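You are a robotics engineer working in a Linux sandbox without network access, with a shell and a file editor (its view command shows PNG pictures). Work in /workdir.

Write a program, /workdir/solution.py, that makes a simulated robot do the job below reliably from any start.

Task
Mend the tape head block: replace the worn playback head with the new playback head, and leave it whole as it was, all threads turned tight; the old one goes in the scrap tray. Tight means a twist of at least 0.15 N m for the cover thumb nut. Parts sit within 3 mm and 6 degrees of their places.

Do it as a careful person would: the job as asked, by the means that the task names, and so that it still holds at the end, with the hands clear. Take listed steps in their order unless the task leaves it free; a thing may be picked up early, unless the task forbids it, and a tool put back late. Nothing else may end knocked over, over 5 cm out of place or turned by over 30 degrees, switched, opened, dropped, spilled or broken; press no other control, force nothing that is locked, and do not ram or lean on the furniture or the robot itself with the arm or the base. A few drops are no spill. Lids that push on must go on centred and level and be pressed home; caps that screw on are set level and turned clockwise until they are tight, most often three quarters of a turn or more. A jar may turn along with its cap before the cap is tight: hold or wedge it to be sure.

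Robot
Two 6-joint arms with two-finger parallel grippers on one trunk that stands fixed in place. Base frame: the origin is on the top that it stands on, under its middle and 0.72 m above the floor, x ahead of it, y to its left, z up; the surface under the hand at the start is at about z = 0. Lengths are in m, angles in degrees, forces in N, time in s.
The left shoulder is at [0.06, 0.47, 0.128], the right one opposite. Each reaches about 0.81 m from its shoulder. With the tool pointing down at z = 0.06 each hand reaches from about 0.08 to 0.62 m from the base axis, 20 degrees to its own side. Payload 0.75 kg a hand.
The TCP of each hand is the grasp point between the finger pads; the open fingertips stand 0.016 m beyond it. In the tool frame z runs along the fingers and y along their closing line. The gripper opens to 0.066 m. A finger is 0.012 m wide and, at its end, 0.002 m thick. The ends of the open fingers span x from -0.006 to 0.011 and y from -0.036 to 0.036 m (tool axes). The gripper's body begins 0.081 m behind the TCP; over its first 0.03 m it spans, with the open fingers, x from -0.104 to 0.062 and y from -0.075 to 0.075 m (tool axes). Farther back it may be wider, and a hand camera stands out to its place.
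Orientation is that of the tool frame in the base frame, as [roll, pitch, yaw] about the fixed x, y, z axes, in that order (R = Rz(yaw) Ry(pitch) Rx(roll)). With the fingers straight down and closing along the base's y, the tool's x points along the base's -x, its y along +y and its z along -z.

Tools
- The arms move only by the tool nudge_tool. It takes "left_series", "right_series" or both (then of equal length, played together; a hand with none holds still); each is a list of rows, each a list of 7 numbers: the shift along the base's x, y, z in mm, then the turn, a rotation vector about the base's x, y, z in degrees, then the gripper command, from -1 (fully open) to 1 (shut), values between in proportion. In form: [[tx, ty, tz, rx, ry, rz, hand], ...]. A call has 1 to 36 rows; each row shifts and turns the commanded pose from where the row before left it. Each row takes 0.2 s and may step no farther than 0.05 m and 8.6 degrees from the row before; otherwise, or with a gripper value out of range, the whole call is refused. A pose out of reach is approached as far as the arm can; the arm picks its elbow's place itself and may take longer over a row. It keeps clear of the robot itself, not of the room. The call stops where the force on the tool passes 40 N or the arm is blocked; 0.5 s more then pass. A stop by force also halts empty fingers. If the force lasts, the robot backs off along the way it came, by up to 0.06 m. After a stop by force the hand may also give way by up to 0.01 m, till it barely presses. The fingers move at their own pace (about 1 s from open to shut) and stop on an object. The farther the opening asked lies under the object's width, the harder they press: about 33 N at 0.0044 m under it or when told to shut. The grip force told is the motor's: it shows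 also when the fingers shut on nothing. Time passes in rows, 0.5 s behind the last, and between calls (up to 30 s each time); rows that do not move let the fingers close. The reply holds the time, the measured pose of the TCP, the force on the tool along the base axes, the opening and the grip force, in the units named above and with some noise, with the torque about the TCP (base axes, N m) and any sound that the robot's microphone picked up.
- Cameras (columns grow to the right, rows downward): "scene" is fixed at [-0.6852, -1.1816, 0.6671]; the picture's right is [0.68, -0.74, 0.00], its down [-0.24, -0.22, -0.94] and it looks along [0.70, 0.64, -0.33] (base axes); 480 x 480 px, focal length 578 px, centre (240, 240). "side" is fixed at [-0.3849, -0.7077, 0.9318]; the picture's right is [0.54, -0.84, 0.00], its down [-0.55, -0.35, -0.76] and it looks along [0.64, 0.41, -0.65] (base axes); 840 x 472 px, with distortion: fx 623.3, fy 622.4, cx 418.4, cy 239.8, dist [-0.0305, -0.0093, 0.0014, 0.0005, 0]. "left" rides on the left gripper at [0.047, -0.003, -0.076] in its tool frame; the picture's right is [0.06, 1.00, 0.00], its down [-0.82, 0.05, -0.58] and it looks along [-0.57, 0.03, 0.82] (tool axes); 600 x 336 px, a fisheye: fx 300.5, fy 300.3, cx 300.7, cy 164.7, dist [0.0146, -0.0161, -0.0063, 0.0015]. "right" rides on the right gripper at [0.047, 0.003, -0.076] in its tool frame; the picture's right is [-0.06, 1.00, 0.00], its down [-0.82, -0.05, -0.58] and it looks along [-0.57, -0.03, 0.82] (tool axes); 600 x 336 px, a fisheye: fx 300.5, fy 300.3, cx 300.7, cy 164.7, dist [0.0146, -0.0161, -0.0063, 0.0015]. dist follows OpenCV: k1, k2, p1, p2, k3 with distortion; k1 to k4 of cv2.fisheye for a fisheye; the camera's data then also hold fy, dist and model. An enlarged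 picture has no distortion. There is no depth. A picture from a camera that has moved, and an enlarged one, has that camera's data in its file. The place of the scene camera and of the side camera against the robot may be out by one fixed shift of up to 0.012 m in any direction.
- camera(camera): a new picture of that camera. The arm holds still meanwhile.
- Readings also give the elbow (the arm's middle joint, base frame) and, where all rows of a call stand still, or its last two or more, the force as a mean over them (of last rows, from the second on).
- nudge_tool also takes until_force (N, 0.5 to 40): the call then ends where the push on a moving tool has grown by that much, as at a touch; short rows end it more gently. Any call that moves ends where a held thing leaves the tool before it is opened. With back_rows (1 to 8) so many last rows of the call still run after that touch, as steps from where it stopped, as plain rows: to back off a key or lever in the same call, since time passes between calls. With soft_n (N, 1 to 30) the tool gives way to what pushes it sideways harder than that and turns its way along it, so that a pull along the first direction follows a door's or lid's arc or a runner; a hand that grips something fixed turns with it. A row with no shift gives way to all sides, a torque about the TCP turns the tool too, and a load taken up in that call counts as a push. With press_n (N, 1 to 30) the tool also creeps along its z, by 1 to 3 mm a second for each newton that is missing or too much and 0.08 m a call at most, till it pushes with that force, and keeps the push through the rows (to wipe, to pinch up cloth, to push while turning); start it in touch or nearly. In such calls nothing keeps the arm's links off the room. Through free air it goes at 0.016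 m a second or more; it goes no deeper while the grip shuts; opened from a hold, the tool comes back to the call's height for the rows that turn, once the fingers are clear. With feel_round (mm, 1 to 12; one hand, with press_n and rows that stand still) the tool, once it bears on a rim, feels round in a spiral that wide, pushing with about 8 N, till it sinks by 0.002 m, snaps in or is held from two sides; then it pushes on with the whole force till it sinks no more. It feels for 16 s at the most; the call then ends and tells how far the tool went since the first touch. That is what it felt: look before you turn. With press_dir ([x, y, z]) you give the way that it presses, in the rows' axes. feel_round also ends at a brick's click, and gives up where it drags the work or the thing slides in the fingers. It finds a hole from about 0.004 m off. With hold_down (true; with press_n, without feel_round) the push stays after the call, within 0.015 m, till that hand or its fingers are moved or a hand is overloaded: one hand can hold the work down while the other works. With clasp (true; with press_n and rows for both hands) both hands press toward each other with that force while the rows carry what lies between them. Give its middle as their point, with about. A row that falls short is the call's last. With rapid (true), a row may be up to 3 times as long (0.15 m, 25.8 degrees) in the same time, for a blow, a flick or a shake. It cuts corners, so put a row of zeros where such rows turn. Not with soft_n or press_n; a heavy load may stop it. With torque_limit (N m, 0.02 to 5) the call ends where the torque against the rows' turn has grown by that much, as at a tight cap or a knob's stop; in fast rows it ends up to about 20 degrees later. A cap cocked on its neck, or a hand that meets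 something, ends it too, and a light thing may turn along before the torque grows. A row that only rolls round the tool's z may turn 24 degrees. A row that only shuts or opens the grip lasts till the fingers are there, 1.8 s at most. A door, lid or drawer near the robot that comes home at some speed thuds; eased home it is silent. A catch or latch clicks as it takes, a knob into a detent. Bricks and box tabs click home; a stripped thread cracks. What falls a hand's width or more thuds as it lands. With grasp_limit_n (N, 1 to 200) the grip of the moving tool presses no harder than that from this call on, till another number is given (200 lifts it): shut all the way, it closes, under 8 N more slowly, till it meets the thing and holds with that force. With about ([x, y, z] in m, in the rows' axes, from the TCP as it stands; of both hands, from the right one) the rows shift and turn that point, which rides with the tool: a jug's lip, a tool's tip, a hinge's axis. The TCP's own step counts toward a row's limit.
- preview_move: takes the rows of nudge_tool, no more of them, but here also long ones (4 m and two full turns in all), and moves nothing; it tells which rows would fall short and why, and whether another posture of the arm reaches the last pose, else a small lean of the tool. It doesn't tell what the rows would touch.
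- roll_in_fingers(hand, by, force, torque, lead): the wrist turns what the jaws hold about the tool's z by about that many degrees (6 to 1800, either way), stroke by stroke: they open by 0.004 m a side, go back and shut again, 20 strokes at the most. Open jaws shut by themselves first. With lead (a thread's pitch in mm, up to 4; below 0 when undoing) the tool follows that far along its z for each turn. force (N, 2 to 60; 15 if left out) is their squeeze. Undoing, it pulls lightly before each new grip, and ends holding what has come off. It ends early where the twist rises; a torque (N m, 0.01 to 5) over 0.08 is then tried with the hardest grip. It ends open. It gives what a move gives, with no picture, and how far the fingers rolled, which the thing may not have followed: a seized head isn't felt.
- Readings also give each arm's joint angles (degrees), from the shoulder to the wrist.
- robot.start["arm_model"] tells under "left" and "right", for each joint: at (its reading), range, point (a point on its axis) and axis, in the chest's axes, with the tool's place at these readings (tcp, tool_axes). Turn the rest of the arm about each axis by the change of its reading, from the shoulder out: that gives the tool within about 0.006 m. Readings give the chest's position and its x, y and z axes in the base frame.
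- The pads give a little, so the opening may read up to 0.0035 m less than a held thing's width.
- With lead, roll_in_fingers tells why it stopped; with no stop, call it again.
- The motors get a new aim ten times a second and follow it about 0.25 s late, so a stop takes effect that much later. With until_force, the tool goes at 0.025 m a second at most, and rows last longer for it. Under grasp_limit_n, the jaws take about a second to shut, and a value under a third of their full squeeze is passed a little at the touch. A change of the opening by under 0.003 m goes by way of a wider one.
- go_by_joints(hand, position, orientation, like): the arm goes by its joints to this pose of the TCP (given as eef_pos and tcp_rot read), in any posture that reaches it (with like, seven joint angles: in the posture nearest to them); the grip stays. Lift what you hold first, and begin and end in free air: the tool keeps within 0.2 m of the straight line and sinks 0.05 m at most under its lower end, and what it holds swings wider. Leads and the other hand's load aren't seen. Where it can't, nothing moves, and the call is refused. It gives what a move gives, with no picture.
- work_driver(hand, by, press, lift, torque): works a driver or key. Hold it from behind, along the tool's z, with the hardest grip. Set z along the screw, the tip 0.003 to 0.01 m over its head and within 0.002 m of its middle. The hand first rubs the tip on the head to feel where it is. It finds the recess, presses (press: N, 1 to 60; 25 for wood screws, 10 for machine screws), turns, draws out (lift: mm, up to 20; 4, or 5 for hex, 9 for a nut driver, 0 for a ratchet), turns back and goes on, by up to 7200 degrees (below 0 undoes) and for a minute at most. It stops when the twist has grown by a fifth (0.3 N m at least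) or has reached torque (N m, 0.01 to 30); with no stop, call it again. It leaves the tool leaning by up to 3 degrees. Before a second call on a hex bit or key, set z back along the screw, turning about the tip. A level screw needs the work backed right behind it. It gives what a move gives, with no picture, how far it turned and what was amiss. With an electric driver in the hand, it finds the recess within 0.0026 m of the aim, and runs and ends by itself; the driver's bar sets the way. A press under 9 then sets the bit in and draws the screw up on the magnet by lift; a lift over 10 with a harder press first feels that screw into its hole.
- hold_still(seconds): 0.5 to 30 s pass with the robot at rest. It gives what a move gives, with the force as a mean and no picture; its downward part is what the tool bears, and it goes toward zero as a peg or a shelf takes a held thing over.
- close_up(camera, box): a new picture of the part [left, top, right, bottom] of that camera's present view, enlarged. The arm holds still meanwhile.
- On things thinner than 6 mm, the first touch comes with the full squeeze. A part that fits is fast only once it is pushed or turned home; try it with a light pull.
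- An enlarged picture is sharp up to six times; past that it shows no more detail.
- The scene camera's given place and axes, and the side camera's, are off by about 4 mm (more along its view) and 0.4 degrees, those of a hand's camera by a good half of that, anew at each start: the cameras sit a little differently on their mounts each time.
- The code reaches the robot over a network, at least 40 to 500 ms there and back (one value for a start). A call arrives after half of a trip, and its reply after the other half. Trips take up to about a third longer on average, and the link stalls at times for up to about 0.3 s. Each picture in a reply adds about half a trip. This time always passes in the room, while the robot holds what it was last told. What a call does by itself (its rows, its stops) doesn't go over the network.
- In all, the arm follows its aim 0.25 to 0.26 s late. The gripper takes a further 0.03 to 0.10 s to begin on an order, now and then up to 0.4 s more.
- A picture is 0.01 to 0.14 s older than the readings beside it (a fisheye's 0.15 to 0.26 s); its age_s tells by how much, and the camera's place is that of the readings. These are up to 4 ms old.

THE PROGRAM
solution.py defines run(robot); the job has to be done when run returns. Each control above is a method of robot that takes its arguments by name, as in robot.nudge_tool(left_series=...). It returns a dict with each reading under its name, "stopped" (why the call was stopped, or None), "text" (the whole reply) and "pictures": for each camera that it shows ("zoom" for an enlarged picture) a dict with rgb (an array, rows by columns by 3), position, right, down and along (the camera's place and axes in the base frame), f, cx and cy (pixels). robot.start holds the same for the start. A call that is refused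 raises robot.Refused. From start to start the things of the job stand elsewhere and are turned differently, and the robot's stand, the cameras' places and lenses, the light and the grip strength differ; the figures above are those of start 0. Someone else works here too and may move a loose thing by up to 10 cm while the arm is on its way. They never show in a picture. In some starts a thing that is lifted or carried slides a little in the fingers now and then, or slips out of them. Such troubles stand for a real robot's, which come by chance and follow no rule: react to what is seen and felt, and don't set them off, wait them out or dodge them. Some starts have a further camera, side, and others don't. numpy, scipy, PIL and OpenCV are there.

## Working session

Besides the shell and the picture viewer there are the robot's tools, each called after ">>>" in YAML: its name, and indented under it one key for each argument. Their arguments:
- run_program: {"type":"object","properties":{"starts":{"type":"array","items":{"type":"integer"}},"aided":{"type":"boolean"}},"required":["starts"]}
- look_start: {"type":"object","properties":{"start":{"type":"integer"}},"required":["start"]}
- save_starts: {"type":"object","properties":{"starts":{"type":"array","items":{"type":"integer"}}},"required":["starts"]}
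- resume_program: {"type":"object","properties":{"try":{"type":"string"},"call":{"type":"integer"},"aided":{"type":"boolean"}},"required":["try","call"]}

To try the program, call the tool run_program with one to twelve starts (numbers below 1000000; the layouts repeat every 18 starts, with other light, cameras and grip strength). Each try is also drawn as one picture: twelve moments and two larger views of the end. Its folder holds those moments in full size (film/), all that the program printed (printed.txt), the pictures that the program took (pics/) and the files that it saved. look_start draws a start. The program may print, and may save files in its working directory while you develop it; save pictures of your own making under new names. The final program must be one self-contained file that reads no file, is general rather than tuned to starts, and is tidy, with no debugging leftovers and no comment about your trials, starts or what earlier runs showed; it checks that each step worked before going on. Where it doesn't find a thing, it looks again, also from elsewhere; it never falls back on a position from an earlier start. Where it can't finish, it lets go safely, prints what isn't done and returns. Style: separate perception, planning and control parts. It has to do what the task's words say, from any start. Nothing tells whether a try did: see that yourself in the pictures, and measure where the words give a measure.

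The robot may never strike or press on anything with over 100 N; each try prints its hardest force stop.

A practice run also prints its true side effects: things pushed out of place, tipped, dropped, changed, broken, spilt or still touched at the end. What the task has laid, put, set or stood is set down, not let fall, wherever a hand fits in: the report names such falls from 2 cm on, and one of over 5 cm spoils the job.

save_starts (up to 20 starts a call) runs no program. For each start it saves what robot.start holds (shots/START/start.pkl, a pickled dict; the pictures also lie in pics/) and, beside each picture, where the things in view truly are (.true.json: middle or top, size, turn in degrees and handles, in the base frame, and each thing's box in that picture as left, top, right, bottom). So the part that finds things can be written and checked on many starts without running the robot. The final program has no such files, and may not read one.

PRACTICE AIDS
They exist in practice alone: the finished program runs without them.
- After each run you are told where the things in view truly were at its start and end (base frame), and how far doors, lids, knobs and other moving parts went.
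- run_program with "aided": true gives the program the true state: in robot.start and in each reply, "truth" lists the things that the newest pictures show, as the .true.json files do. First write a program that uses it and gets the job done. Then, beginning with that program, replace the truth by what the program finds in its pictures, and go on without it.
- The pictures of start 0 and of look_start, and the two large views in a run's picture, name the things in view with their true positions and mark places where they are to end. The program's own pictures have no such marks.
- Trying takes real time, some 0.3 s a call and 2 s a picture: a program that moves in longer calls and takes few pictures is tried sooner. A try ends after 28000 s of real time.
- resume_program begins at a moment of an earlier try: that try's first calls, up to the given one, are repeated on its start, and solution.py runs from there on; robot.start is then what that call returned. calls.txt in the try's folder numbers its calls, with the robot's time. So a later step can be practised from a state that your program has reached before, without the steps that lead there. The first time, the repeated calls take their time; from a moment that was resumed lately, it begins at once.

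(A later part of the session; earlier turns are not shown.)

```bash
        self.check_seating(nut)
        if torque < self.TIGHT or nut.rise > 2.5 * MM:
            raise Trouble(f'the {nut.name} took {torque:.2f} N m and stands {nut.rise:.4f} m above the cover')
        print(f'The {nut.name} is tight: {torque:.2f} N m.')

    def tighten(self, arm):
        """One slow stroke with the hardest grip; gives the highest torque that the nut took."""
        frictions = []
        for _ in range(3):
            arm.roll(3)
            frictions.append(arm.twisting)
        arm.set_fingers(0, grasp_limit_n=200)
        turned, torques = 9, [0.0]
        while turned < self.STROKE - 5 and torques[-1] < self.TIGHT_ENOUGH:
            arm.roll(5)
            turned += 5
            torques.append(arm.twisting - np.mean(frictions))
        arm.set_fingers(0.03)
        arm.roll(-turned)
        return max(torques)


def run(robot):
    job = Job(robot)
    job.run(job.steps())
E
python - <<'E'
p='/workdir/dev/new/03_models.py'; s=open(p).read()
s=s.replace("PLAY = 48.0\n","PLAY = 48.0\nTHREAD = 6 * MM  # how far a nut rises before it is free of its stud's thread\n",1)
open(p,'w').write(s)
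p='/workdir/dev/new/11_arm.py'; s=open(p).read()
s=s.replace('''    def set_fingers(''','''    def feel_round(self):
        """Lets the tool feel round for a way down from the rim that it bears on."""
        self.link.call('nudge_tool', **{self.side + '_series': [self.row()] * 3}, press_n=8, feel_round=3,
                       press_dir=[0, 0, -1])
        self._guess_aim(self.aim, on_line=False)

    def set_fingers(''')
open(p,'w').write(s)
E
cat > build.sh <<'E'
#!/bin/bash
# build.sh [dev]: concatenates dev/new into solution.py; with dev, appends the logging harness
cd /workdir; python - "$@" <<'P'
import glob,sys
parts=[open(f).read().strip('\n') for f in sorted(glob.glob('dev/new/*.py'))]
text='\n\n\n'.join(parts)+'\n'
if len(sys.argv)>1: text+='\n\n'+open('dev/harness.py').read().replace('RESUME=None','RESUME='+(repr(sys.argv[2]) if len(sys.argv)>2 else 'None')).replace('STEPS=None','STEPS='+(sys.argv[3] if len(sys.argv)>3 else 'None'))
open('solution.py','w').write(text); print(len(text.splitlines()),'lines')
P
E
chmod +x build.sh
cat > harness.py <<'E'
import pickle, time, sys, types, traceback, builtins
RESUME=None
STEPS=None
np.set_printoptions(precision=1, suppress=True, linewidth=200)
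_G=globals(); _LOG=[]; _EV=open('events.txt','a',buffering=1); _J=[None]; _N0=[0]; _TRUTH={}; _FITS=[]
class _Pk(pickle.Pickler):
    def persistent_id(s,o):
        if isinstance(o,type) and _G.get(o.__name__) is o and o.__module__==_G['__name__']: return o.__name__
        if isinstance(o,_Rec): return '_robot'
class _Un(pickle.Unpickler):
    def persistent_load(s,k): return _G[k]
def _ev(*a):
    t=_J[0].link.readings['time'] if _J[0] else 0
    builtins.print(f'#{_N0[0]+len(_LOG)} t{t:.0f}',*a,file=_EV)
def print(*a):
    _ev('**',*a); builtins.print(f'#{_N0[0]+len(_LOG)}',*[str(x)[:200] for x in a])
class _Rec:
    def __init__(s,r): s.r=r; s.start=r.start; s.Refused=r.Refused
    def __getattr__(s,name):
        def f(**k):
            r=getattr(s.r,name)(**k)
            _LOG.append((name,k,{a:(b if a!='pictures' else {c:{e:f for e,f in d.items() if e!='rgb'} for c,d in b.items()}) for a,b in r.items()}))
            heard=[x for x in r['text'].splitlines() if x.startswith('heard')]
            if heard or (r.get('stopped') and 'as was asked' not in r['stopped']): _ev('  !',heard,r.get('stopped'))
            return r
        return f
def _p(T): return f"{T[:3,3]*1000} yaw{np.degrees(np.arctan2(T[1,0],T[0,0])):.0f} up{T[2,2]:.2f}"
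def _wrap(cls,name,after=None,before=None):
    f=getattr(cls,name)
    def g(s,*a,**k):
        if before: before(s,*a,**k)
        t=time.process_time(); r=f(s,*a,**k)
        if after: after(s,r,time.process_time()-t,*a,**k)
        return r
    setattr(cls,name,g)
_search=search; _last=[]
def search(view,shape,guess,prior,screens=()):
    f=_search(view,shape,guess,prior,screens); _last.append((f,untwist(inv(guess)@f.pose)))
    _FITS.append((_N0[0]+len(_LOG),getattr(view,'n',0),len(shape.edges),guess,f.pose,f.support)); return f
def _fits():
    o=' '.join(f"{f.support:.2f}/{f.length:.0f}"+(f"{e[:3]*1000}{np.degrees(e[3:])}" if len(_last)<3 else '') for f,e in _last); _last.clear(); return o
def _num(s,r,t,*a,**k): r.n=_N0[0]+len(_LOG)
_wrap(Arm,'look',_num)
_wrap(Eyes,'_follow',lambda s,r,t,look,name,*a,**k:_ev('  see',name,look.limb.side[0],r,_fits(),_p(s.world[name])),lambda s,*a,**k:_last and _ev('  fits',_fits()))
_wrap(Eyes,'_examine',lambda s,r,t,th,spot:_ev(' examine',th.name,spot*1000,r,_fits(),r and _p(s.world[th.name]),f'cpu{t:.0f}'))
_wrap(Eyes,'seating',lambda s,r,t,p,*a:_ev(' seating',p.name,_fits(),r is not None and untwist(r)*[1000,1000,1000,57.3,57.3,57.3]))
_wrap(Eyes,'calibrate',lambda s,r,t,l:_ev(' calibrated',l.side,np.degrees(s.world[l.joints]),s.world[l.mount][:3,3]*1000))
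_wrap(Look,'colour_share',lambda s,r,t,*a:_ev('  colour',round(float(r),2)))
_wrap(Planner,'next_move',lambda s,r,t,p,*a:_ev(' plan',p.name,r.limb.side,'final' if r.final else 'halt',_p(r.pose),'grip z',r.grip.pose[:3,2],'q',r.limb.chain.inverse(r.pose@r.grip.pose).round(),f'cpu{t:.1f}'))
def _set(s,r,t,pose,*a,**k):
    e=untwist(inv(s.pose)@pose); _ev('  settle',len(_LOG)-s._n,e[:3]*1000,np.degrees(e[3:]))
_wrap(Arm,'settle',_set,lambda s,*a,**k:setattr(s,'_n',len(_LOG)))
_wrap(Arm,'touch',lambda s,r,t,pose,force,*a:_ev('  touch',force,r,'short',(s.pose-pose)[:3,3]*1000,'F',s.link.readings[s.side+'_contact_force']))
_wrap(Arm,'feel_round',lambda s,r,t:_ev('  feel',s.link.readings['text'][:300]))
_wrap(Arm,'swing',lambda s,r,t,tr:_ev('  swing',s.side[0],len(tr),'top %.0f'%max(s.chain.forward(q)[2,3]*1000 for q in tr),'miss',(s.pose-s.chain.forward(tr[-1]))[:3,3]*1000))
_wrap(Hands,'close_on',lambda s,r,t,p,g:_ev(' closed',p.name,s.arm.gap,s.arm.link.readings[s.arm.side+'_grasp_force']))
_wrap(Job,'lower',lambda s,r,t,*a:_ev(' lowered %.1f'%(r*1000)))
def _tq(s,r,t,arm): _ev(' tighten',np.round([-tool_reading(x[2],arm.side)[:3,2]@x[2][arm.side+'_wrist_torque']*100 for x in _LOG[s._n:] if 'left_eef_pos' in x[2]]).astype(int).tolist(),'->%.2f'%r)
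_wrap(Job,'tighten',_tq,lambda s,*a:setattr(s,'_n',len(_LOG)))
def _dump():
    pickle.dump(_LOG,open('log.pkl','wb')); pickle.dump(_FITS,open('fits.pkl','wb'))
def _ck(s,name,*a):
    n=_N0[0]+len(_LOG); _ev('STEP',name,f'cpu{time.process_time():.0f}'); keep=s.eyes.outlook
    if name not in ('clear the view','find the head block','free the hands','clear the hands'):
        if not name.startswith('find'): s.eyes.outlook=[]
        _Pk(open(f'ck_{n}.pkl','wb')).dump((n,name,s)); s.eyes.outlook=keep
    _dump()
_wrap(Job,'attempt',None,_ck)
def run(robot):
    _G['_robot']=_Rec(robot)
    try:
        if RESUME:
            _N0[0],name,job=_Un(open(RESUME,'rb')).load(); steps=job.steps(); steps=steps[[s[0] for s in steps].index(name):]
        else:
            job=Job(_robot); steps=job.steps()
        _J[0]=job
        job.run(steps[:STEPS])
    except Exception:
        _ev(traceback.format_exc()); builtins.print(traceback.format_exc()[-900:])
    finally: _dump()
E
./build.sh dev; python -m pyflakes ../solution.py 2>/dev/null | head; awk 'length>120{print FILENAME": "FNR}' new/*.py
```

```text
2108 lines
new/14_job.py: 24
```

```bash
cd /workdir && wc -l dev/new/*.py dev/harness.py && cat dev/build.sh && cat dev/harness.py && cat dev/new/00_head.py dev/new/01_geom.py dev/new/02_shape.py dev/new/03_models.py
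```

```text
    18 dev/new/00_head.py
    80 dev/new/01_geom.py
   119 dev/new/02_shape.py
    87 dev/new/03_models.py
    74 dev/new/04_view.py
   173 dev/new/05_fit.py
    66 dev/new/06_kin.py
   147 dev/new/07_world.py
   117 dev/new/08_things.py
    90 dev/new/09_terrain.py
   241 dev/new/10_plan.py
   190 dev/new/11_arm.py
    82 dev/new/12_hands.py
   221 dev/new/13_eyes.py
   293 dev/new/14_job.py
    80 dev/harness.py
  2078 total
#!/bin/bash
# build.sh [dev]: concatenates dev/new into solution.py; with dev, appends the logging harness
cd /workdir; python - "$@" <<'P'
import glob,sys
parts=[open(f).read().strip('\n') for f in sorted(glob.glob('dev/new/*.py'))]
text='\n\n\n'.join(parts)+'\n'
if len(sys.argv)>1: text+='\n\n'+open('dev/harness.py').read().replace('RESUME=None','RESUME='+(repr(sys.argv[2]) if len(sys.argv)>2 else 'None')).replace('STEPS=None','STEPS='+(sys.argv[3] if len(sys.argv)>3 else 'None'))
open('solution.py','w').write(text); print(len(text.splitlines()),'lines')
P
import pickle, time, sys, types, traceback, builtins
RESUME=None
STEPS=None
np.set_printoptions(precision=1, suppress=True, linewidth=200)
_G=globals(); _LOG=[]; _EV=open('events.txt','a',buffering=1); _J=[None]; _N0=[0]; _TRUTH={}; _FITS=[]
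class _Pk(pickle.Pickler):
    def persistent_id(s,o):
        if isinstance(o,type) and _G.get(o.__name__) is o and o.__module__==_G['__name__']: return o.__name__
        if isinstance(o,_Rec): return '_robot'
class _Un(pickle.Unpickler):
    def persistent_load(s,k): return _G[k]
def _ev(*a):
    t=_J[0].link.readings['time'] if _J[0] else 0
    builtins.print(f'#{_N0[0]+len(_LOG)} t{t:.0f}',*a,file=_EV)
def print(*a):
    _ev('**',*a); builtins.print(f'#{_N0[0]+len(_LOG)}',*[str(x)[:200] for x in a])
class _Rec:
    def __init__(s,r): s.r=r; s.start=r.start; s.Refused=r.Refused
    def __getattr__(s,name):
        def f(**k):
            r=getattr(s.r,name)(**k)
            _LOG.append((name,k,{a:(b if a!='pictures' else {c:{e:f for e,f in d.items() if e!='rgb'} for c,d in b.items()}) for a,b in r.items()}))
            heard=[x for x in r['text'].splitlines() if x.startswith('heard')]
            if heard or (r.get('stopped') and 'as was asked' not in r['stopped']): _ev('  !',heard,r.get('stopped'))
            return r
        return f
def _p(T): return f"{T[:3,3]*1000} yaw{np.degrees(np.arctan2(T[1,0],T[0,0])):.0f} up{T[2,2]:.2f}"
def _wrap(cls,name,after=None,before=None):
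    f=getattr(cls,name)
    def g(s,*a,**k):
        if before: before(s,*a,**k)
        t=time.process_time(); r=f(s,*a,**k)
        if after: after(s,r,time.process_time()-t,*a,**k)
        return r
    setattr(cls,name,g)
_search=search; _last=[]
def search(view,shape,guess,prior,screens=()):
    f=_search(view,shape,guess,prior,screens); _last.append((f,untwist(inv(guess)@f.pose)))
    _FITS.append((_N0[0]+len(_LOG),getattr(view,'n',0),len(shape.edges),guess,f.pose,f.support)); return f
def _fits():
    o=' '.join(f"{f.support:.2f}/{f.length:.0f}"+(f"{e[:3]*1000}{np.degrees(e[3:])}" if len(_last)<3 else '') for f,e in _last); _last.clear(); return o
def _num(s,r,t,*a,**k): r.n=_N0[0]+len(_LOG)
_wrap(Arm,'look',_num)
_wrap(Eyes,'_follow',lambda s,r,t,look,name,*a,**k:_ev('  see',name,look.limb.side[0],r,_fits(),_p(s.world[name])),lambda s,*a,**k:_last and _ev('  fits',_fits()))
_wrap(Eyes,'_examine',lambda s,r,t,th,spot:_ev(' examine',th.name,spot*1000,r,_fits(),r and _p(s.world[th.name]),f'cpu{t:.0f}'))
_wrap(Eyes,'seating',lambda s,r,t,p,*a:_ev(' seating',p.name,_fits(),r is not None and untwist(r)*[1000,1000,1000,57.3,57.3,57.3]))
_wrap(Eyes,'calibrate',lambda s,r,t,l:_ev(' calibrated',l.side,np.degrees(s.world[l.joints]),s.world[l.mount][:3,3]*1000))
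_wrap(Look,'colour_share',lambda s,r,t,*a:_ev('  colour',round(float(r),2)))
_wrap(Planner,'next_move',lambda s,r,t,p,*a:_ev(' plan',p.name,r.limb.side,'final' if r.final else 'halt',_p(r.pose),'grip z',r.grip.pose[:3,2],'q',r.limb.chain.inverse(r.pose@r.grip.pose).round(),f'cpu{t:.1f}'))
def _set(s,r,t,pose,*a,**k):
    e=untwist(inv(s.pose)@pose); _ev('  settle',len(_LOG)-s._n,e[:3]*1000,np.degrees(e[3:]))
_wrap(Arm,'settle',_set,lambda s,*a,**k:setattr(s,'_n',len(_LOG)))
_wrap(Arm,'touch',lambda s,r,t,pose,force,*a:_ev('  touch',force,r,'short',(s.pose-pose)[:3,3]*1000,'F',s.link.readings[s.side+'_contact_force']))
_wrap(Arm,'feel_round',lambda s,r,t:_ev('  feel',s.link.readings['text'][:300]))
_wrap(Arm,'swing',lambda s,r,t,tr:_ev('  swing',s.side[0],len(tr),'top %.0f'%max(s.chain.forward(q)[2,3]*1000 for q in tr),'miss',(s.pose-s.chain.forward(tr[-1]))[:3,3]*1000))
_wrap(Hands,'close_on',lambda s,r,t,p,g:_ev(' closed',p.name,s.arm.gap,s.arm.link.readings[s.arm.side+'_grasp_force']))
_wrap(Job,'lower',lambda s,r,t,*a:_ev(' lowered %.1f'%(r*1000)))
def _tq(s,r,t,arm): _ev(' tighten',np.round([-tool_reading(x[2],arm.side)[:3,2]@x[2][arm.side+'_wrist_torque']*100 for x in _LOG[s._n:] if 'left_eef_pos' in x[2]]).astype(int).tolist(),'->%.2f'%r)
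_wrap(Job,'tighten',_tq,lambda s,*a:setattr(s,'_n',len(_LOG)))
def _dump():
    pickle.dump(_LOG,open('log.pkl','wb')); pickle.dump(_FITS,open('fits.pkl','wb'))
def _ck(s,name,*a):
    n=_N0[0]+len(_LOG); _ev('STEP',name,f'cpu{time.process_time():.0f}'); keep=s.eyes.outlook
    if name not in ('clear the view','find the head block','free the hands','clear the hands'):
        if not name.startswith('find'): s.eyes.outlook=[]
        _Pk(open(f'ck_{n}.pkl','wb')).dump((n,name,s)); s.eyes.outlook=keep
    _dump()
_wrap(Job,'attempt',None,_ck)
def run(robot):
    _G['_robot']=_Rec(robot)
    try:
        if RESUME:
            _N0[0],name,job=_Un(open(RESUME,'rb')).load(); steps=job.steps(); steps=steps[[s[0] for s in steps].index(name):]
        else:
            job=Job(_robot); steps=job.steps()
        _J[0]=job
        job.run(steps[:STEPS])
    except Exception:
        _ev(traceback.format_exc()); builtins.print(traceback.format_exc()[-900:])
    finally: _dump()
"""Mends the tape head block: takes it apart, swaps the worn playback head for the new one and rebuilds it.

The hand cameras find every part by fitting a model of its edges. The same fits calibrate the soft arms as they work.
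Lengths are in metres and angles in degrees; the outlines of the models are in millimetres.
"""
from dataclasses import dataclass

import cv2
import numpy as np
from scipy import ndimage
from scipy.spatial.transform import Rotation

MM = 0.001
UP = np.array([0.0, 0.0, 1.0])


class Trouble(Exception):
    """A step did not work out."""
# ======================================================================================================================
# Geometry
# ======================================================================================================================

def unit(vector):
    vector = np.asarray(vector, float)
    return vector / np.maximum(np.linalg.norm(vector, axis=-1, keepdims=True), 1e-12)


def wrap(degrees):
    return (degrees + 180.0) % 360.0 - 180.0


def rot(vector):
    """The rotation matrix of a rotation vector in degrees."""
    return cv2.Rodrigues(np.radians(np.asarray(vector, float)))[0]


def frame(position=(0, 0, 0), axes=None):
    pose = np.eye(4)
    pose[:3, 3] = position
    if axes is not None:
        pose[:3, :3] = axes
    return pose


def flat(x, y, z=0.0, yaw=0.0):
    """A level frame."""
    return frame((x, y, z), rot((0, 0, yaw)))


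def inv(pose):
    return frame(-pose[:3, :3].T @ pose[:3, 3], pose[:3, :3].T)


def apply(pose, points):
    return np.asarray(points, float) @ pose[:3, :3].T + pose[:3, 3]


def raised(pose, height):
    return flat(0, 0, height) @ pose


def drawn_back(tool, distance):
    """The tool's pose moved back along its fingers."""
    return tool @ flat(0, 0, -distance)


def twist(step):
    """The frame displaced by a step (shift in m, turn in radians)."""
    return frame(step[:3], rot(np.degrees(step[3:])))


def untwist(pose):
    return np.concatenate([pose[:3, 3], Rotation.from_matrix(pose[:3, :3]).as_rotvec()])


def apart(pose, other):
    """The distance and the angle between two poses."""
    step = untwist(inv(pose) @ other)
    return np.linalg.norm(step[:3]), np.degrees(np.linalg.norm(step[3:]))


def adjoint(pose):
    """Carries a small step from the pose's own frame into its parent frame."""
    matrix = np.zeros((6, 6))
    matrix[:3, :3] = matrix[3:, 3:] = pose[:3, :3]
    matrix[:3, 3:] = np.cross(pose[:3, 3], pose[:3, :3].T).T
    return matrix


def spread(shift_mm, turn_deg, axes=None):
    """The covariance of a step with these standard deviations, along the axes of a frame if one is given."""
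    sigma = np.concatenate([np.broadcast_to(shift_mm, 3) * MM, np.radians(np.broadcast_to(turn_deg, 3))])
    carry = np.eye(6) if axes is None else adjoint(axes)
    return carry @ np.diag(sigma ** 2) @ carry.T


def plane_grid(xs, ys, z):
    return np.stack(np.broadcast_arrays(xs[:, None], ys[None], z), -1)
# ======================================================================================================================
# Perception: models of the things
# ======================================================================================================================

class Shape:
    """A rigid thing as convex solids, which hide what is behind them, with points on its edges and coloured faces."""

    def __init__(self, spacing=2.0):
        self.spacing = spacing * MM
        self.solids = []
        self.edges = np.zeros((0, 14))  # point, tangent, two face normals, whether the surface is smooth, weight
        self.paint = np.zeros((0, 7))  # point, normal, area

    @property
    def corners(self):
        return np.vstack([corners for *_, corners in self.solids])

    def _edge(self, a, b, normal_a, normal_b, smooth, weight):
        if weight > 0:
            length = np.linalg.norm(b - a)
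            count = max(1, round(length / self.spacing))
            rest = [*(b - a) / length, *normal_a, *normal_b, smooth, weight * min(1.0, 1.5 * length / self.spacing)]
            points = a + np.outer((np.arange(count) + 0.5) / count, b - a)
            self.edges = np.vstack([self.edges, np.hstack([points, np.tile(rest, (count, 1))])])

    def _face(self, corner, side_a, side_b):
        """Colours a parallelogram."""
        shares = [(np.arange(count) + 0.5) / count
                  for count in (1 + int(np.linalg.norm(side) / (4 * self.spacing)) for side in (side_a, side_b))]
        points = corner + plane_grid(*shares, 0).reshape(-1, 3)[:, :2] @ [side_a, side_b]
        normal = np.cross(side_a, side_b)
        rest = [*unit(normal), np.linalg.norm(normal) / len(points)]
        self.paint = np.vstack([self.paint, np.hstack([points, np.tile(rest, (len(points), 1))])])

    def _solid(self, planes, offsets, corners):
        middle = (corners.min(0) + corners.max(0)) / 2
        self.solids.append((planes, offsets, middle, np.linalg.norm(corners - middle, axis=1).max(), corners))

    def prism(self, outline, bottom, top, weights=(1, 1, 1), painted=False):
        """Adds an upright prism; the weights tell how well its bottom, side and top edges show."""
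        ring = np.asarray(outline, float) * MM
        along = np.roll(ring, -1, 0) - ring
        normals = unit(np.column_stack([along[:, 1], -along[:, 0], 0 * along[:, 0]]))
        low, high = at_height(ring, bottom * MM), at_height(ring, top * MM)
        for i, normal in enumerate(normals):
            j = (i + 1) % len(ring)
            self._edge(low[i], low[j], normal, -UP, False, weights[0])
            self._edge(low[i], high[i], normal, normals[i - 1], normal @ normals[i - 1] > 0.85, weights[1])
            self._edge(high[i], high[j], normal, UP, False, weights[2])
            if painted:
                self._face(low[i], low[j] - low[i], high[i] - low[i])
        if painted:
            self._face(high.min(0), *np.diag(np.ptp(high, axis=0))[:2])
        offsets = np.concatenate([np.sum(normals * low, 1), [top * MM, -bottom * MM]])
        self._solid(np.vstack([normals, UP, -UP]), offsets, np.vstack([low, high]))
        return self

    def mark(self, points, normal=UP, weight=1.0, closed=True):
        """Adds a line drawn on a face."""
        points = np.asarray(points, float) * MM
        for i in range(len(points) - (not closed)):
            self._edge(points[i], points[(i + 1) % len(points)], normal, normal, False, weight)
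        return self

    def add(self, other, pose, painted=False):
        """Adds another shape at a pose."""
        def carried(rows, vectors):
            turned = [rows[:, k:k + 3] @ pose[:3, :3].T for k in range(3, 3 + 3 * vectors, 3)]
            return np.hstack([apply(pose, rows[:, :3]), *turned, rows[:, 3 + 3 * vectors:]])
        self.edges = np.vstack([self.edges, carried(other.edges, 3)])
        if painted:
            self.paint = np.vstack([self.paint, carried(other.paint, 1)])
        for planes, offsets, _, _, corners in other.solids:
            planes = planes @ pose[:3, :3].T
            self._solid(planes, offsets + planes @ pose[:3, 3], apply(pose, corners))
        return self

    def hides(self, eye, points, margin=-0.15 * MM):
        """Which of the points the solids, grown by a margin, hide from the eye."""
        hidden = np.zeros(len(points), bool)
        rays = points - eye
        directions = unit(rays)
        for planes, offsets, middle, radius, _ in self.solids:
            miss = np.sum((middle - eye) ** 2) - (directions @ (middle - eye)) ** 2
            near = np.flatnonzero((miss < (radius + abs(margin)) ** 2) & ~hidden)
            if len(near):
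                rate = rays[near] @ planes.T
                rate[np.abs(rate) < 1e-12] = 1e-12
                crossing = (offsets + margin - planes @ eye) / rate
                enter = np.where(rate < 0, crossing, 0).max(1)
                leave = np.where(rate > 0, crossing, 1).min(1)
                hidden[near[enter < np.minimum(leave, 1)]] = True
        return hidden

    def edges_seen_from(self, eye):
        """The edge points that the shape itself leaves in view of the eye."""
        sight = unit(eye - self.edges[:, :3])
        a, b = np.sum(self.edges[:, 6:9] * sight, 1), np.sum(self.edges[:, 9:12] * sight, 1)
        edges = self.edges[np.where(self.edges[:, 12] > 0, (a > 0) != (b > 0), np.maximum(a, b) > 0.03)]
        return edges[~self.hides(eye, edges[:, :3])]

    def paint_seen_from(self, eye):
        """The coloured points in view of the eye, and the area that each of them shows to it."""
        areas = self.paint[:, 6] * np.sum(self.paint[:, 3:6] * unit(eye - self.paint[:, :3]), 1)
        shown = (areas > 0) & ~self.hides(eye, self.paint[:, :3])
        return self.paint[shown, :3], areas[shown]


def rectangle(length, width, x=0.0, y=0.0):
    return np.array([[-1, -1], [1, -1], [1, 1], [-1, 1]]) * [length / 2, width / 2] + [x, y]


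def circle(diameter, x=0.0, y=0.0, sides=24):
    angles = np.arange(sides) * 2 * np.pi / sides
    return np.column_stack([np.cos(angles), np.sin(angles)]) * diameter / 2 * (1 + 3.3 / sides ** 2) + [x, y]


def at_height(outline, z):
    return np.column_stack([outline, np.full(len(outline), z)])
STUDS = (-88.0, 88.0)
PLAY = 48.0
THREAD = 6 * MM  # how far a nut rises before it is free of its stud's thread


def head_shape():
    """A tape head standing on its plug, its curved face toward -y."""
    def outline(half):
        radius = (half ** 2 + 4.8 ** 2) / (2 * 4.8)
        angles = np.linspace(-1, 1, 9) * np.arcsin(half / radius)
        face = np.column_stack([radius * np.sin(angles), radius * (1 - np.cos(angles)) - half])
        return np.vstack([face, [[half, half], [-half, half]]])
    shape = Shape(1.5).prism(rectangle(12, 12), 0.7, 7, (0.5, 0.7, 0)).prism(outline(10.7), 7, 29, (0.7, 0.7, 0))
    return shape.prism(outline(10.85), 29, 31.9, (1, 0.7, 1), painted=True)


def plate_shape():
    """The head block without the parts that come off, its tape guides toward -y."""
    shape = Shape(2.5).prism(rectangle(209.2, 119.1), 4.3, 15.8, (0.5, 0.5, 1))
    for side in (-1, 1):
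        for y in (-51.2, 51.2):
            shape.mark(at_height(circle(5.2, side * 96.3, y, 12), 17.2))
        shape.prism(circle(16, side * 80, -41), 17, 41.3, (0, 0, 0))
        shape.prism(circle(20, side * 80, -41), 41.3, 43.3, (0, 0, 1))
        shape.mark(at_height(circle(8.45, side * 80, -41, 12), 43.3))
    for x in STUDS:
        shape.prism(circle(13.5, x, 0), 17, 58, (0, 0.5, 0.7)).prism(circle(6, x, 0, 12), 58, 73.3, (0, 0.3, 0.3))
    for x in (-PLAY, 0, PLAY):
        shape.prism(rectangle(24.1, 24.1, x), 17, 26.3, (1, 0.7, 0.5))
        shape.mark(at_height(rectangle(13.8, 13.8, x), 26.3), weight=0.3)
    for x in (-PLAY, 0):
        shape.add(head_shape(), flat(x * MM, 0, 19 * MM))
    return shape


def cover_shape():
    shape = Shape(2.5).prism(rectangle(200, 47.7), 0.4, 4, painted=True)
    for x in STUDS:
        shape.mark(at_height(circle(7.5, x, 0, 16), 4))
    return shape.prism(rectangle(55, 14.6), 4, 17.8, (0.5, 0.5, 0.7))


def nut_shape():
    shape = Shape(1.5).prism(circle(20.8), 0.2, 15.1, (0.7, 0.7, 1))
    for z, normal in ((15.1, UP), (0.2, -UP)):
        shape.mark(at_height(circle(6.7, sides=12), z), normal)
    return shape


def shield_shape():
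    """The hum shield, open below, its window toward -y."""
    shape = Shape(1.5).prism(rectangle(31.2, 31.2), 0.3, 39, (1, 0.7, 0.8), painted=True)
    shape.mark(at_height(rectangle(26, 26), 0.3), -UP)
    window = [(-12.6, -15.6, 12), (12.6, -15.6, 12), (12.6, -15.6, 35.4), (-12.6, -15.6, 35.4)]
    return shape.mark(window, np.array([0.0, -1.0, 0.0]))


def tray_shape():
    shape = Shape(2.5).prism(rectangle(124, 104), 0, 4, (0, 0, 0.5), painted=True)
    for side in (-1, 1):
        shape.prism(rectangle(3, 104, side * 63.5, 0), 0, 22, (0.5, 0, 0.8))
        shape.prism(rectangle(124, 3, 0, side * 53.5), 0, 22, (0.5, 0, 0.8))
    return shape


def finger_shape(gap):
    """The outline of the fingertips as the hand's camera sees it, in the tool's frame."""
    shape = Shape(1.5)
    for side in (-1, 1):
        for line in ([(9.1, 0, 15.5), (-1.05, 0, 14.9), (-15.5, 3.9, -27.3)], [(9.1, 1.1, 15.5), (14.7, 13.3, -12.6)]):
            shape.mark((np.array(line) + [0, gap / MM / 2, 0]) * [1, side, 1], unit([0.57, 0, -0.82]), closed=False)
    return shape


FINGER_PIECES = (
    ((9.1, 0, 15.5), (-1.05, 0, 14.9), (9.1, 1.1, 15.5), (-27.5, 7.1, -62), (20, 25, -39), (21.5, 4.5, -44)),
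    ((21.5, 4.5, -44), (27, 5, -50), (27.5, 70, -50), (-27.5, 7.1, -62), (-10, 70, -70), (25, 5, -66)),
)


def finger_points(gap, pieces=FINGER_PIECES, steps=8):
    """For each convex piece of the two fingers, points that fill it, in the tool's frame."""
    shares = np.linspace(0, 1, steps)[:, None, None, None]
    for side in (-1, 1):
        for piece in pieces:
            corners = (np.array(piece) * MM + [0, gap / 2, 0]) * [1, side, 1]
            yield (corners * shares + corners[:, None] * (1 - shares)).reshape(-1, 3)
```

```bash
cd /workdir && cat dev/new/04_view.py dev/new/05_fit.py dev/new/06_kin.py
```

```text
# ======================================================================================================================
# Perception: pictures
# ======================================================================================================================

# Hue, its leeway and the least saturation of each colour, all taken against the colour of the table.
COLOURS = {'teal': (163, 22, 0.22), 'red': (-4, 14, 0.6), 'blue': (120, 22, 0.28), 'brass': (-70, 20, 0.35),
           'brown': (-20, 22, 0.18), 'wood': (-45, 20, 0.22)}


def ramp(value, low, high):
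    return np.clip((value - low) / (high - low), 0, 1)


class View:
    """A picture with its camera."""

    def __init__(self, picture):
        rgb = picture['rgb'][:, :, :3].astype(np.float32)
        self.size = np.array(rgb.shape[1::-1])
        axes = np.column_stack([picture['right'], picture['down'], picture['along']])
        self.pose_as_read = frame(picture['position'], Rotation.from_matrix(axes).as_matrix())
        self.focal = np.array([picture['f'], picture.get('fy', picture['f'])])
        self.centre = np.array([picture['cx'], picture['cy']]) - 0.5
        self.fisheye = np.asarray(picture['dist'], float) if picture.get('model') == 'fisheye' else None
        self.tone = cv2.GaussianBlur(np.sqrt(rgb + 8), (0, 0), 0.7)
        soft = cv2.GaussianBlur(rgb, (0, 0), 1.0) + 6
        self.chroma, self.light = np.log(soft[..., ::2] / soft[..., 1:2]), soft.mean(2)
        self.blocked = np.zeros(rgb.shape[:2], bool)

    def project(self, points):
        """The pixels of points given in the camera's frame."""
        if self.fisheye is None:
            plane = np.clip(points[..., :2] / np.maximum(points[..., 2:], 1e-4), -50, 50)
        else:
            radius = np.maximum(np.hypot(points[..., 0], points[..., 1]), 1e-9)
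            angle = np.minimum(np.arctan2(radius, points[..., 2]), 1.45)
            plane = points[..., :2] * (angle * np.polyval([*self.fisheye[::-1], 1], angle ** 2) / radius)[..., None]
        return plane * self.focal + self.centre

    def block_fingers(self, tool_in_camera, gap):
        """Rules out the pixels that the fingers cover, and the dark corners of the lens."""
        mask = np.zeros(self.blocked.shape, np.uint8)
        for points in finger_points(gap):
            points = apply(tool_in_camera, points)
            pixels = np.rint(np.clip(self.project(points[points[:, 2] > 0.004]), -4000, 4000)).astype(np.int32)
            cv2.fillConvexPoly(mask, cv2.convexHull(pixels), 1)
        self.blocked = ndimage.binary_dilation(mask, iterations=int(3 + self.focal[0] / 200))
        if self.fisheye is not None:
            rows, columns = np.indices(mask.shape)
            self.blocked |= np.hypot(columns - self.centre[0], rows - self.centre[1]) > self.focal[0]

    def shows(self, pixels, border=3):
        """Which pixels lie in the picture and clear of the fingers."""
        inside = np.all((pixels >= border) & (pixels <= self.size - 1 - border), -1)
        index = np.clip(np.rint(pixels), 0, self.size - 1).astype(int)
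        return inside & ~self.blocked[index[..., 1], index[..., 0]]

    def likeness(self, colour, table):
        """How well each pixel matches a colour, from 0 to 1, given the chroma and brightness of the table."""
        chroma = self.chroma - table[:2].astype(np.float32)
        saturation, light = np.linalg.norm(chroma, axis=2), self.light / np.float32(table[2])
        if colour == 'table':
            return ramp(saturation, 0.1, 0.05) * ramp(light, 0.25, 0.35)
        if colour is None:
            contrast = np.abs(np.log(light / cv2.GaussianBlur(light, (0, 0), 12)))
            return np.maximum(ramp(saturation, 0.06, 0.12), ramp(contrast, 0.2, 0.4))
        hue, leeway, least = COLOURS[colour]
        miss = np.abs(wrap(np.degrees(np.arctan2(chroma[..., 1], chroma[..., 0])) - hue))
        return ramp(miss, 1.5 * leeway, leeway) * ramp(saturation, 0.7 * least, 1.2 * least)


def sample(image, pixels):
    pixels = pixels.astype(np.float32)
    return cv2.remap(image, pixels[..., 0], pixels[..., 1], cv2.INTER_LINEAR, borderMode=cv2.BORDER_REPLICATE)
# ======================================================================================================================
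# Perception: fitting models to pictures
# ======================================================================================================================

def clarity(strength):
    """How sure an edge of this strength is, from 0 to 1."""
    return strength ** 2 / (strength ** 2 + 0.25 ** 2)


class Trace:
    """The edges of a shape as a view would show them, with the shape at a pose in the camera's frame."""

    def __init__(self, view, shape, pose, screens=()):
        edges = shape.edges_seen_from(inv(pose)[:3, 3])
        points = apply(pose, edges[:, :3])
        keep = (points[:, 2] > 0.01) & view.shows(view.project(points))
        for screen, screen_pose in screens:
            back = inv(screen_pose)
            keep[keep] = ~screen.hides(back[:3, 3], apply(back, points[keep]), margin=0.0)
        edges, points = edges[keep], points[keep]
        self.view, self.pixels = view, view.project(points)
        along = view.project(points + 1e-4 * edges[:, 3:6] @ pose[:3, :3].T) - self.pixels
        self.along = unit(along)
        self.across = self.along[:, ::-1] * [1, -1]
        self.weights = edges[:, 13] * np.minimum(np.linalg.norm(along, axis=1) * shape.spacing / 1e-4 / 5.0, 1.0)
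        slope = np.stack([np.sum((view.project(points + 1e-5 * axis) - self.pixels) * self.across, 1) / 1e-5
                          for axis in pose[:3, :3].T], 1)
        self.slopes = np.hstack([slope, np.cross(edges[:, :3], slope)])

    def contrast(self, reach):
        """The strength of edges at whole pixels across each edge point, from -reach to reach."""
        lines = self.pixels[:, None] + np.arange(-reach - 1, reach + 2)[:, None] * self.across[:, None]
        taps = [sample(self.view.tone, lines + k * self.along[:, None]) for k in (-2, 0, 2)]
        profile = sum(taps) / 3
        across = np.linalg.norm(profile[:, 2:] - profile[:, :-2], axis=2) / 2
        along = np.linalg.norm(taps[2] - taps[0], axis=2)[:, 1:-1] / 4
        return np.maximum(across - along, 0) * self.view.shows(lines[:, 1:-1], 1)

    def match(self, tolerance):
        """For each edge point the offset to the likeliest edge in the picture, and the trust in it."""
        reach = int(np.ceil(2.5 * tolerance)) + 2
        strength = self.contrast(reach)
        left, middle, right = strength[:, :-2], strength[:, 1:-1], strength[:, 2:]
        peak = (middle > left) & (middle >= right)
        offsets = np.arange(1 - reach, reach) + peak * (left - right) / np.minimum(left + right - 2 * middle, -1e-6) / 2
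        odds = peak * clarity(middle) * np.exp(-0.5 * (offsets / tolerance) ** 2)
        best = (np.arange(len(odds)), odds.argmax(1))
        return offsets[best], odds[best] ** 2 / (odds.sum(1) + 1e-6)


@dataclass
class Fit:
    """A pose, its covariance in its own frame, and the share of the shape's edges that the picture bears out."""
    pose: np.ndarray
    covariance: np.ndarray
    support: float = 0.0
    length: float = 0.0

    @property
    def evidence(self):
        return (self.support - 0.35) * self.length


def refine(view, shape, guess, prior, screens, start, tolerances=(5, 3.5, 2.5, 1.8, 1.2, 1.0, 1.0)):
    """Draws the shape's edges onto those in the picture, held to a guess by a prior covariance."""
    pose, stiffness = start, np.linalg.inv(prior)
    for tolerance in tolerances:
        trace = Trace(view, shape, pose, screens)
        if trace.weights.sum() < 6:
            return Fit(guess, prior)
        offsets, trust = trace.match(tolerance)
        pull, step = untwist(inv(pose) @ guess), np.zeros(6)
        for _ in range(3):
            misfit = (offsets - trace.slopes @ step) / tolerance
            weights = trust * trace.weights / (1 + misfit ** 2) / (4 * tolerance ** 2)
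            information = trace.slopes.T @ (trace.slopes * weights[:, None]) + stiffness
            step = np.linalg.solve(information, trace.slopes.T @ (weights * offsets) + stiffness @ pull)
        pose = pose @ twist(step)
    return Fit(pose, np.linalg.inv(information), np.average(trust, weights=trace.weights), trace.weights.sum())


def search(view, shape, guess, prior, screens=()):
    """Looks through the spread of the prior, from coarse to fine, and refines the best poses found there."""
    trace = Trace(view, shape, guess, screens)
    if trace.weights.sum() < 6:
        return Fit(guess, prior)
    root = np.linalg.cholesky(prior)
    slopes = trace.slopes @ root
    wander = np.sqrt(np.average(np.sum(slopes ** 2, 1), weights=trace.weights))
    if wander < 2.0:
        return refine(view, shape, guess, prior, screens, guess, (3, 2, 1.4, 1.0, 1.0))
    reach = int(min(3.5 * wander, 120)) + 4
    chosen = np.arange(0, len(slopes), max(1, len(slopes) // 350))
    clear = clarity(trace.contrast(reach)[chosen])
    clear = np.maximum(clear - cv2.blur(clear, (21, 1)), 0).astype(np.float32)
    slopes, weights = slopes[chosen], trace.weights[chosen] / trace.weights[chosen].sum()
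    gram = slopes.T @ (slopes * weights[:, None])
    random = np.random.default_rng(0)
    pool, blur = random.normal(size=(4000, 6)) * 1.2, max(wander / 4, 1.5)
    while True:
        field = cv2.GaussianBlur(clear, (0, 0), sigmaX=blur, sigmaY=1e-3) * blur
        index = np.clip(np.rint(pool @ slopes.T).astype(int) + reach, 0, 2 * reach)
        scores = field[np.arange(len(field)), index] @ weights - 0.002 * np.sum(pool ** 2, 1)
        rest, best = pool[np.argsort(-scores)[:600]], []
        while len(rest) and len(best) < 12:
            best.append(rest[0])
            rest = rest[np.sum((rest - rest[0]) @ gram * (rest - rest[0]), 1) > max(blur, 2.5) ** 2]
        if blur <= 1.5:
            break
        jitter = np.linalg.cholesky(np.linalg.inv(gram * 3 / blur ** 2 + np.eye(6)))
        pool = np.vstack([best] + [centre + random.normal(size=(200, 6)) @ jitter.T for centre in best])
        blur = max(blur / 1.6, 1.5)
    fits = [refine(view, shape, guess, prior, screens, guess @ twist(root @ draw)) for draw in best[:3]]
    return max(fits, key=lambda fit: fit.support)


class Sweep:
    """Slides a thing, lying in various ways, over a level square and scores its edges and colour at every place."""
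    DIRECTIONS = 12

    def __init__(self, look, thing, centre, radius, allowed):
        """The last argument tells for points on the square whether the thing could lie there."""
        self.view, self.camera, self.shape, self.centre = look, look.camera, thing.shape, centre
        extent = np.linalg.norm(self.shape.corners, axis=1).max()
        pixel = np.linalg.norm(self.camera[:3, 3] - centre) / look.focal[0]
        self.cell = max(min(extent / 30, 3 * MM), 2 * pixel)
        self.reach, self.border = int(radius / self.cell), int(extent / self.cell) + 2
        self.tone = cv2.GaussianBlur(look.tone, (0, 0), 0.35 * self.cell / pixel)
        self.colour = look.colour(thing.colour)
        self.allowed = allowed(self.grid(self.reach, 0))
        self.layers = {}

    def grid(self, reach, level):
        steps = np.arange(-reach, reach + 1) * self.cell
        return self.centre + plane_grid(steps, steps, level * self.cell)

    def layer(self, level):
        """What speaks for an edge in each direction, and last for the colour, in a plane above the square."""
        if level not in self.layers:
            pixels = self.view.project(apply(inv(self.camera), self.grid(self.reach + self.border, level)))
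            down, right = np.gradient(sample(self.tone, pixels), axis=(0, 1))
            maps = []
            for angle in np.arange(self.DIRECTIONS) * np.pi / self.DIRECTIONS:
                across, along = (np.linalg.norm(down * np.float32(a) + right * np.float32(b), axis=2)
                                 for a, b in ((-np.sin(angle), np.cos(angle)), (np.cos(angle), np.sin(angle))))
                clear = clarity(np.maximum(across - 1.5 * along, 0) / 2)
                maps.append(clear - 0.6 * cv2.blur(clear, (9, 9)) - 0.15)
            maps.append(sample(self.colour, pixels) - 0.35)
            self.layers[level] = np.array(maps) * self.view.shows(pixels)
        return self.layers[level]

    def best_place(self, lie):
        """The highest score of the thing lying as in a pose about the origin, and its pose where it has that score."""
        eye = self.camera[:3, 3] - self.centre
        edges = self.shape.edges_seen_from(apply(inv(lie), eye))
        paint, areas = self.shape.paint_seen_from(apply(inv(lie), eye))
        stride = 1 + len(edges) // 140
        points, tangents = apply(lie, edges[::stride, :3]), edges[::stride, 3:6] @ lie[:3, :3].T
        tangents -= (points - eye) * tangents[:, 2:] / (points - eye)[:, 2:]
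        kinds = np.rint(np.arctan2(tangents[:, 1], tangents[:, 0]) / np.pi * self.DIRECTIONS) % self.DIRECTIONS
        weights = edges[::stride, 13] * stride * np.minimum(np.linalg.norm(tangents, axis=1), 1) * self.shape.spacing
        cells = np.rint(np.vstack([points, apply(lie, paint)]) / self.cell).astype(int) + [self.border, self.border, 0]
        kinds = np.concatenate([kinds, np.full(len(paint), -1)]).astype(int)
        weights = np.concatenate([weights, areas / (8 * self.cell)]).astype(np.float32)
        scores, size = np.where(self.allowed, 0, -1).astype(np.float32), len(self.allowed)
        for (x, y, level), kind, weight in zip(cells.tolist(), kinds, weights):
            scores += weight * self.layer(level)[kind, x:x + size, y:y + size]
        best = np.array(np.unravel_index(scores.argmax(), scores.shape))
        return scores.max(), frame(self.centre) @ flat(*(best - self.reach) * self.cell) @ lie

    def best_places(self, lies):
        scores, poses = zip(*map(self.best_place, lies))
        return np.array(scores), poses
# ======================================================================================================================
# Perception: where the arms and the things are
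# ======================================================================================================================

def tool_reading(reply, side):
    return frame(reply[side + '_eef_pos'], Rotation.from_euler('xyz', reply[side + '_tcp_rot'], True).as_matrix())


class Chain:
    """The kinematics of an arm with a waist, a shoulder, an elbow and a wrist whose three axes meet."""
    AXES = np.eye(3)[[2, 1, 1, 2, 1, 2]]

    def __init__(self, model, chest):
        rest, self.limits, points, axes = (np.delete(model[key], 2, 0) for key in ('at', 'range', 'point', 'axis'))
        self.shoulder = points[1] + chest
        self.upper, self.fore, self.hand = np.linalg.norm(np.diff([*points[[1, 2, 4]], model['tcp']], axis=0), axis=1)
        upper = points[2] - points[1]
        self.crook = np.degrees(np.arctan2(upper @ np.cross(axes[1], UP), upper[2])) - rest[1]
        self.links = np.outer([0, self.upper, self.fore, 0, 0, self.hand], UP)
        self.links[1] = rot((0, self.crook, 0)) @ self.links[1]

    def joints(self, angles):
        """The tool's pose, and a point on each joint's axis and its direction."""
        point, turned, points, axes = self.shoulder, np.eye(3), [], []
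        for axis, angle, link in zip(self.AXES, angles, self.links):
            points.append(point)
            axes.append(turned @ axis)
            turned = turned @ rot(axis * angle)
            point = point + turned @ link
        return frame(point, turned), np.array(points), np.array(axes)

    def forward(self, angles):
        return self.joints(angles)[0]

    def jacobian(self, angles):
        """The tool's step, in its own frame, for a radian of each joint."""
        tool, points, axes = self.joints(angles)
        return np.hstack([np.cross(axes, tool[:3, 3] - points) @ tool[:3, :3], axes @ tool[:3, :3]]).T

    def wrist(self, poses):
        """The middle of the wrist, from the shoulder."""
        return poses[..., :3, 3] - self.hand * poses[..., :3, 2] - self.shoulder

    def span(self, bend):
        """The distance from shoulder to wrist with the elbow bent that far."""
        return np.sqrt(self.upper ** 2 + self.fore ** 2 + 2 * self.upper * self.fore * np.cos(np.radians(bend)))

    def inverse(self, poses):
        """The joint angles, elbow up, of one pose or many; the arm is stretched toward a pose out of reach."""
        x, y, z = np.moveaxis(self.wrist(poses), -1, 0)
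        waist = np.arctan2(y, x)
        cosine = (x * x + y * y + z * z - self.upper ** 2 - self.fore ** 2) / (2 * self.upper * self.fore)
        bend = np.arccos(np.clip(cosine, -1, 1))
        upper = np.arctan2(np.hypot(x, y), z) - np.arctan2(np.sin(bend), self.upper / self.fore + np.cos(bend))
        rows = [poses[..., k, :3] for k in range(3)]
        for angle, (a, b) in ((waist, (0, 1)), (upper + bend, (2, 0))):
            cos, sin = np.cos(angle)[..., None], np.sin(angle)[..., None]
            rows[a], rows[b] = cos * rows[a] + sin * rows[b], cos * rows[b] - sin * rows[a]
        wrist = (np.arctan2(rows[1][..., 2], rows[0][..., 2]), np.arccos(np.clip(rows[2][..., 2], -1, 1)),
                 np.arctan2(rows[2][..., 1], -rows[2][..., 0]))
        return np.degrees(np.stack([waist, upper, bend, *wrist], -1)) + [0, -self.crook, self.crook, 0, 0, 0]

    def leeway(self, angles):
        """How far each joint is from the end of its range, a straight elbow or wrist counting as an end."""
        lows = np.maximum(self.limits[:, 0], [-180, -180, self.crook + 3, -180, 3, -180])
        return np.minimum(angles - lows, self.limits[:, 1] - angles)
```

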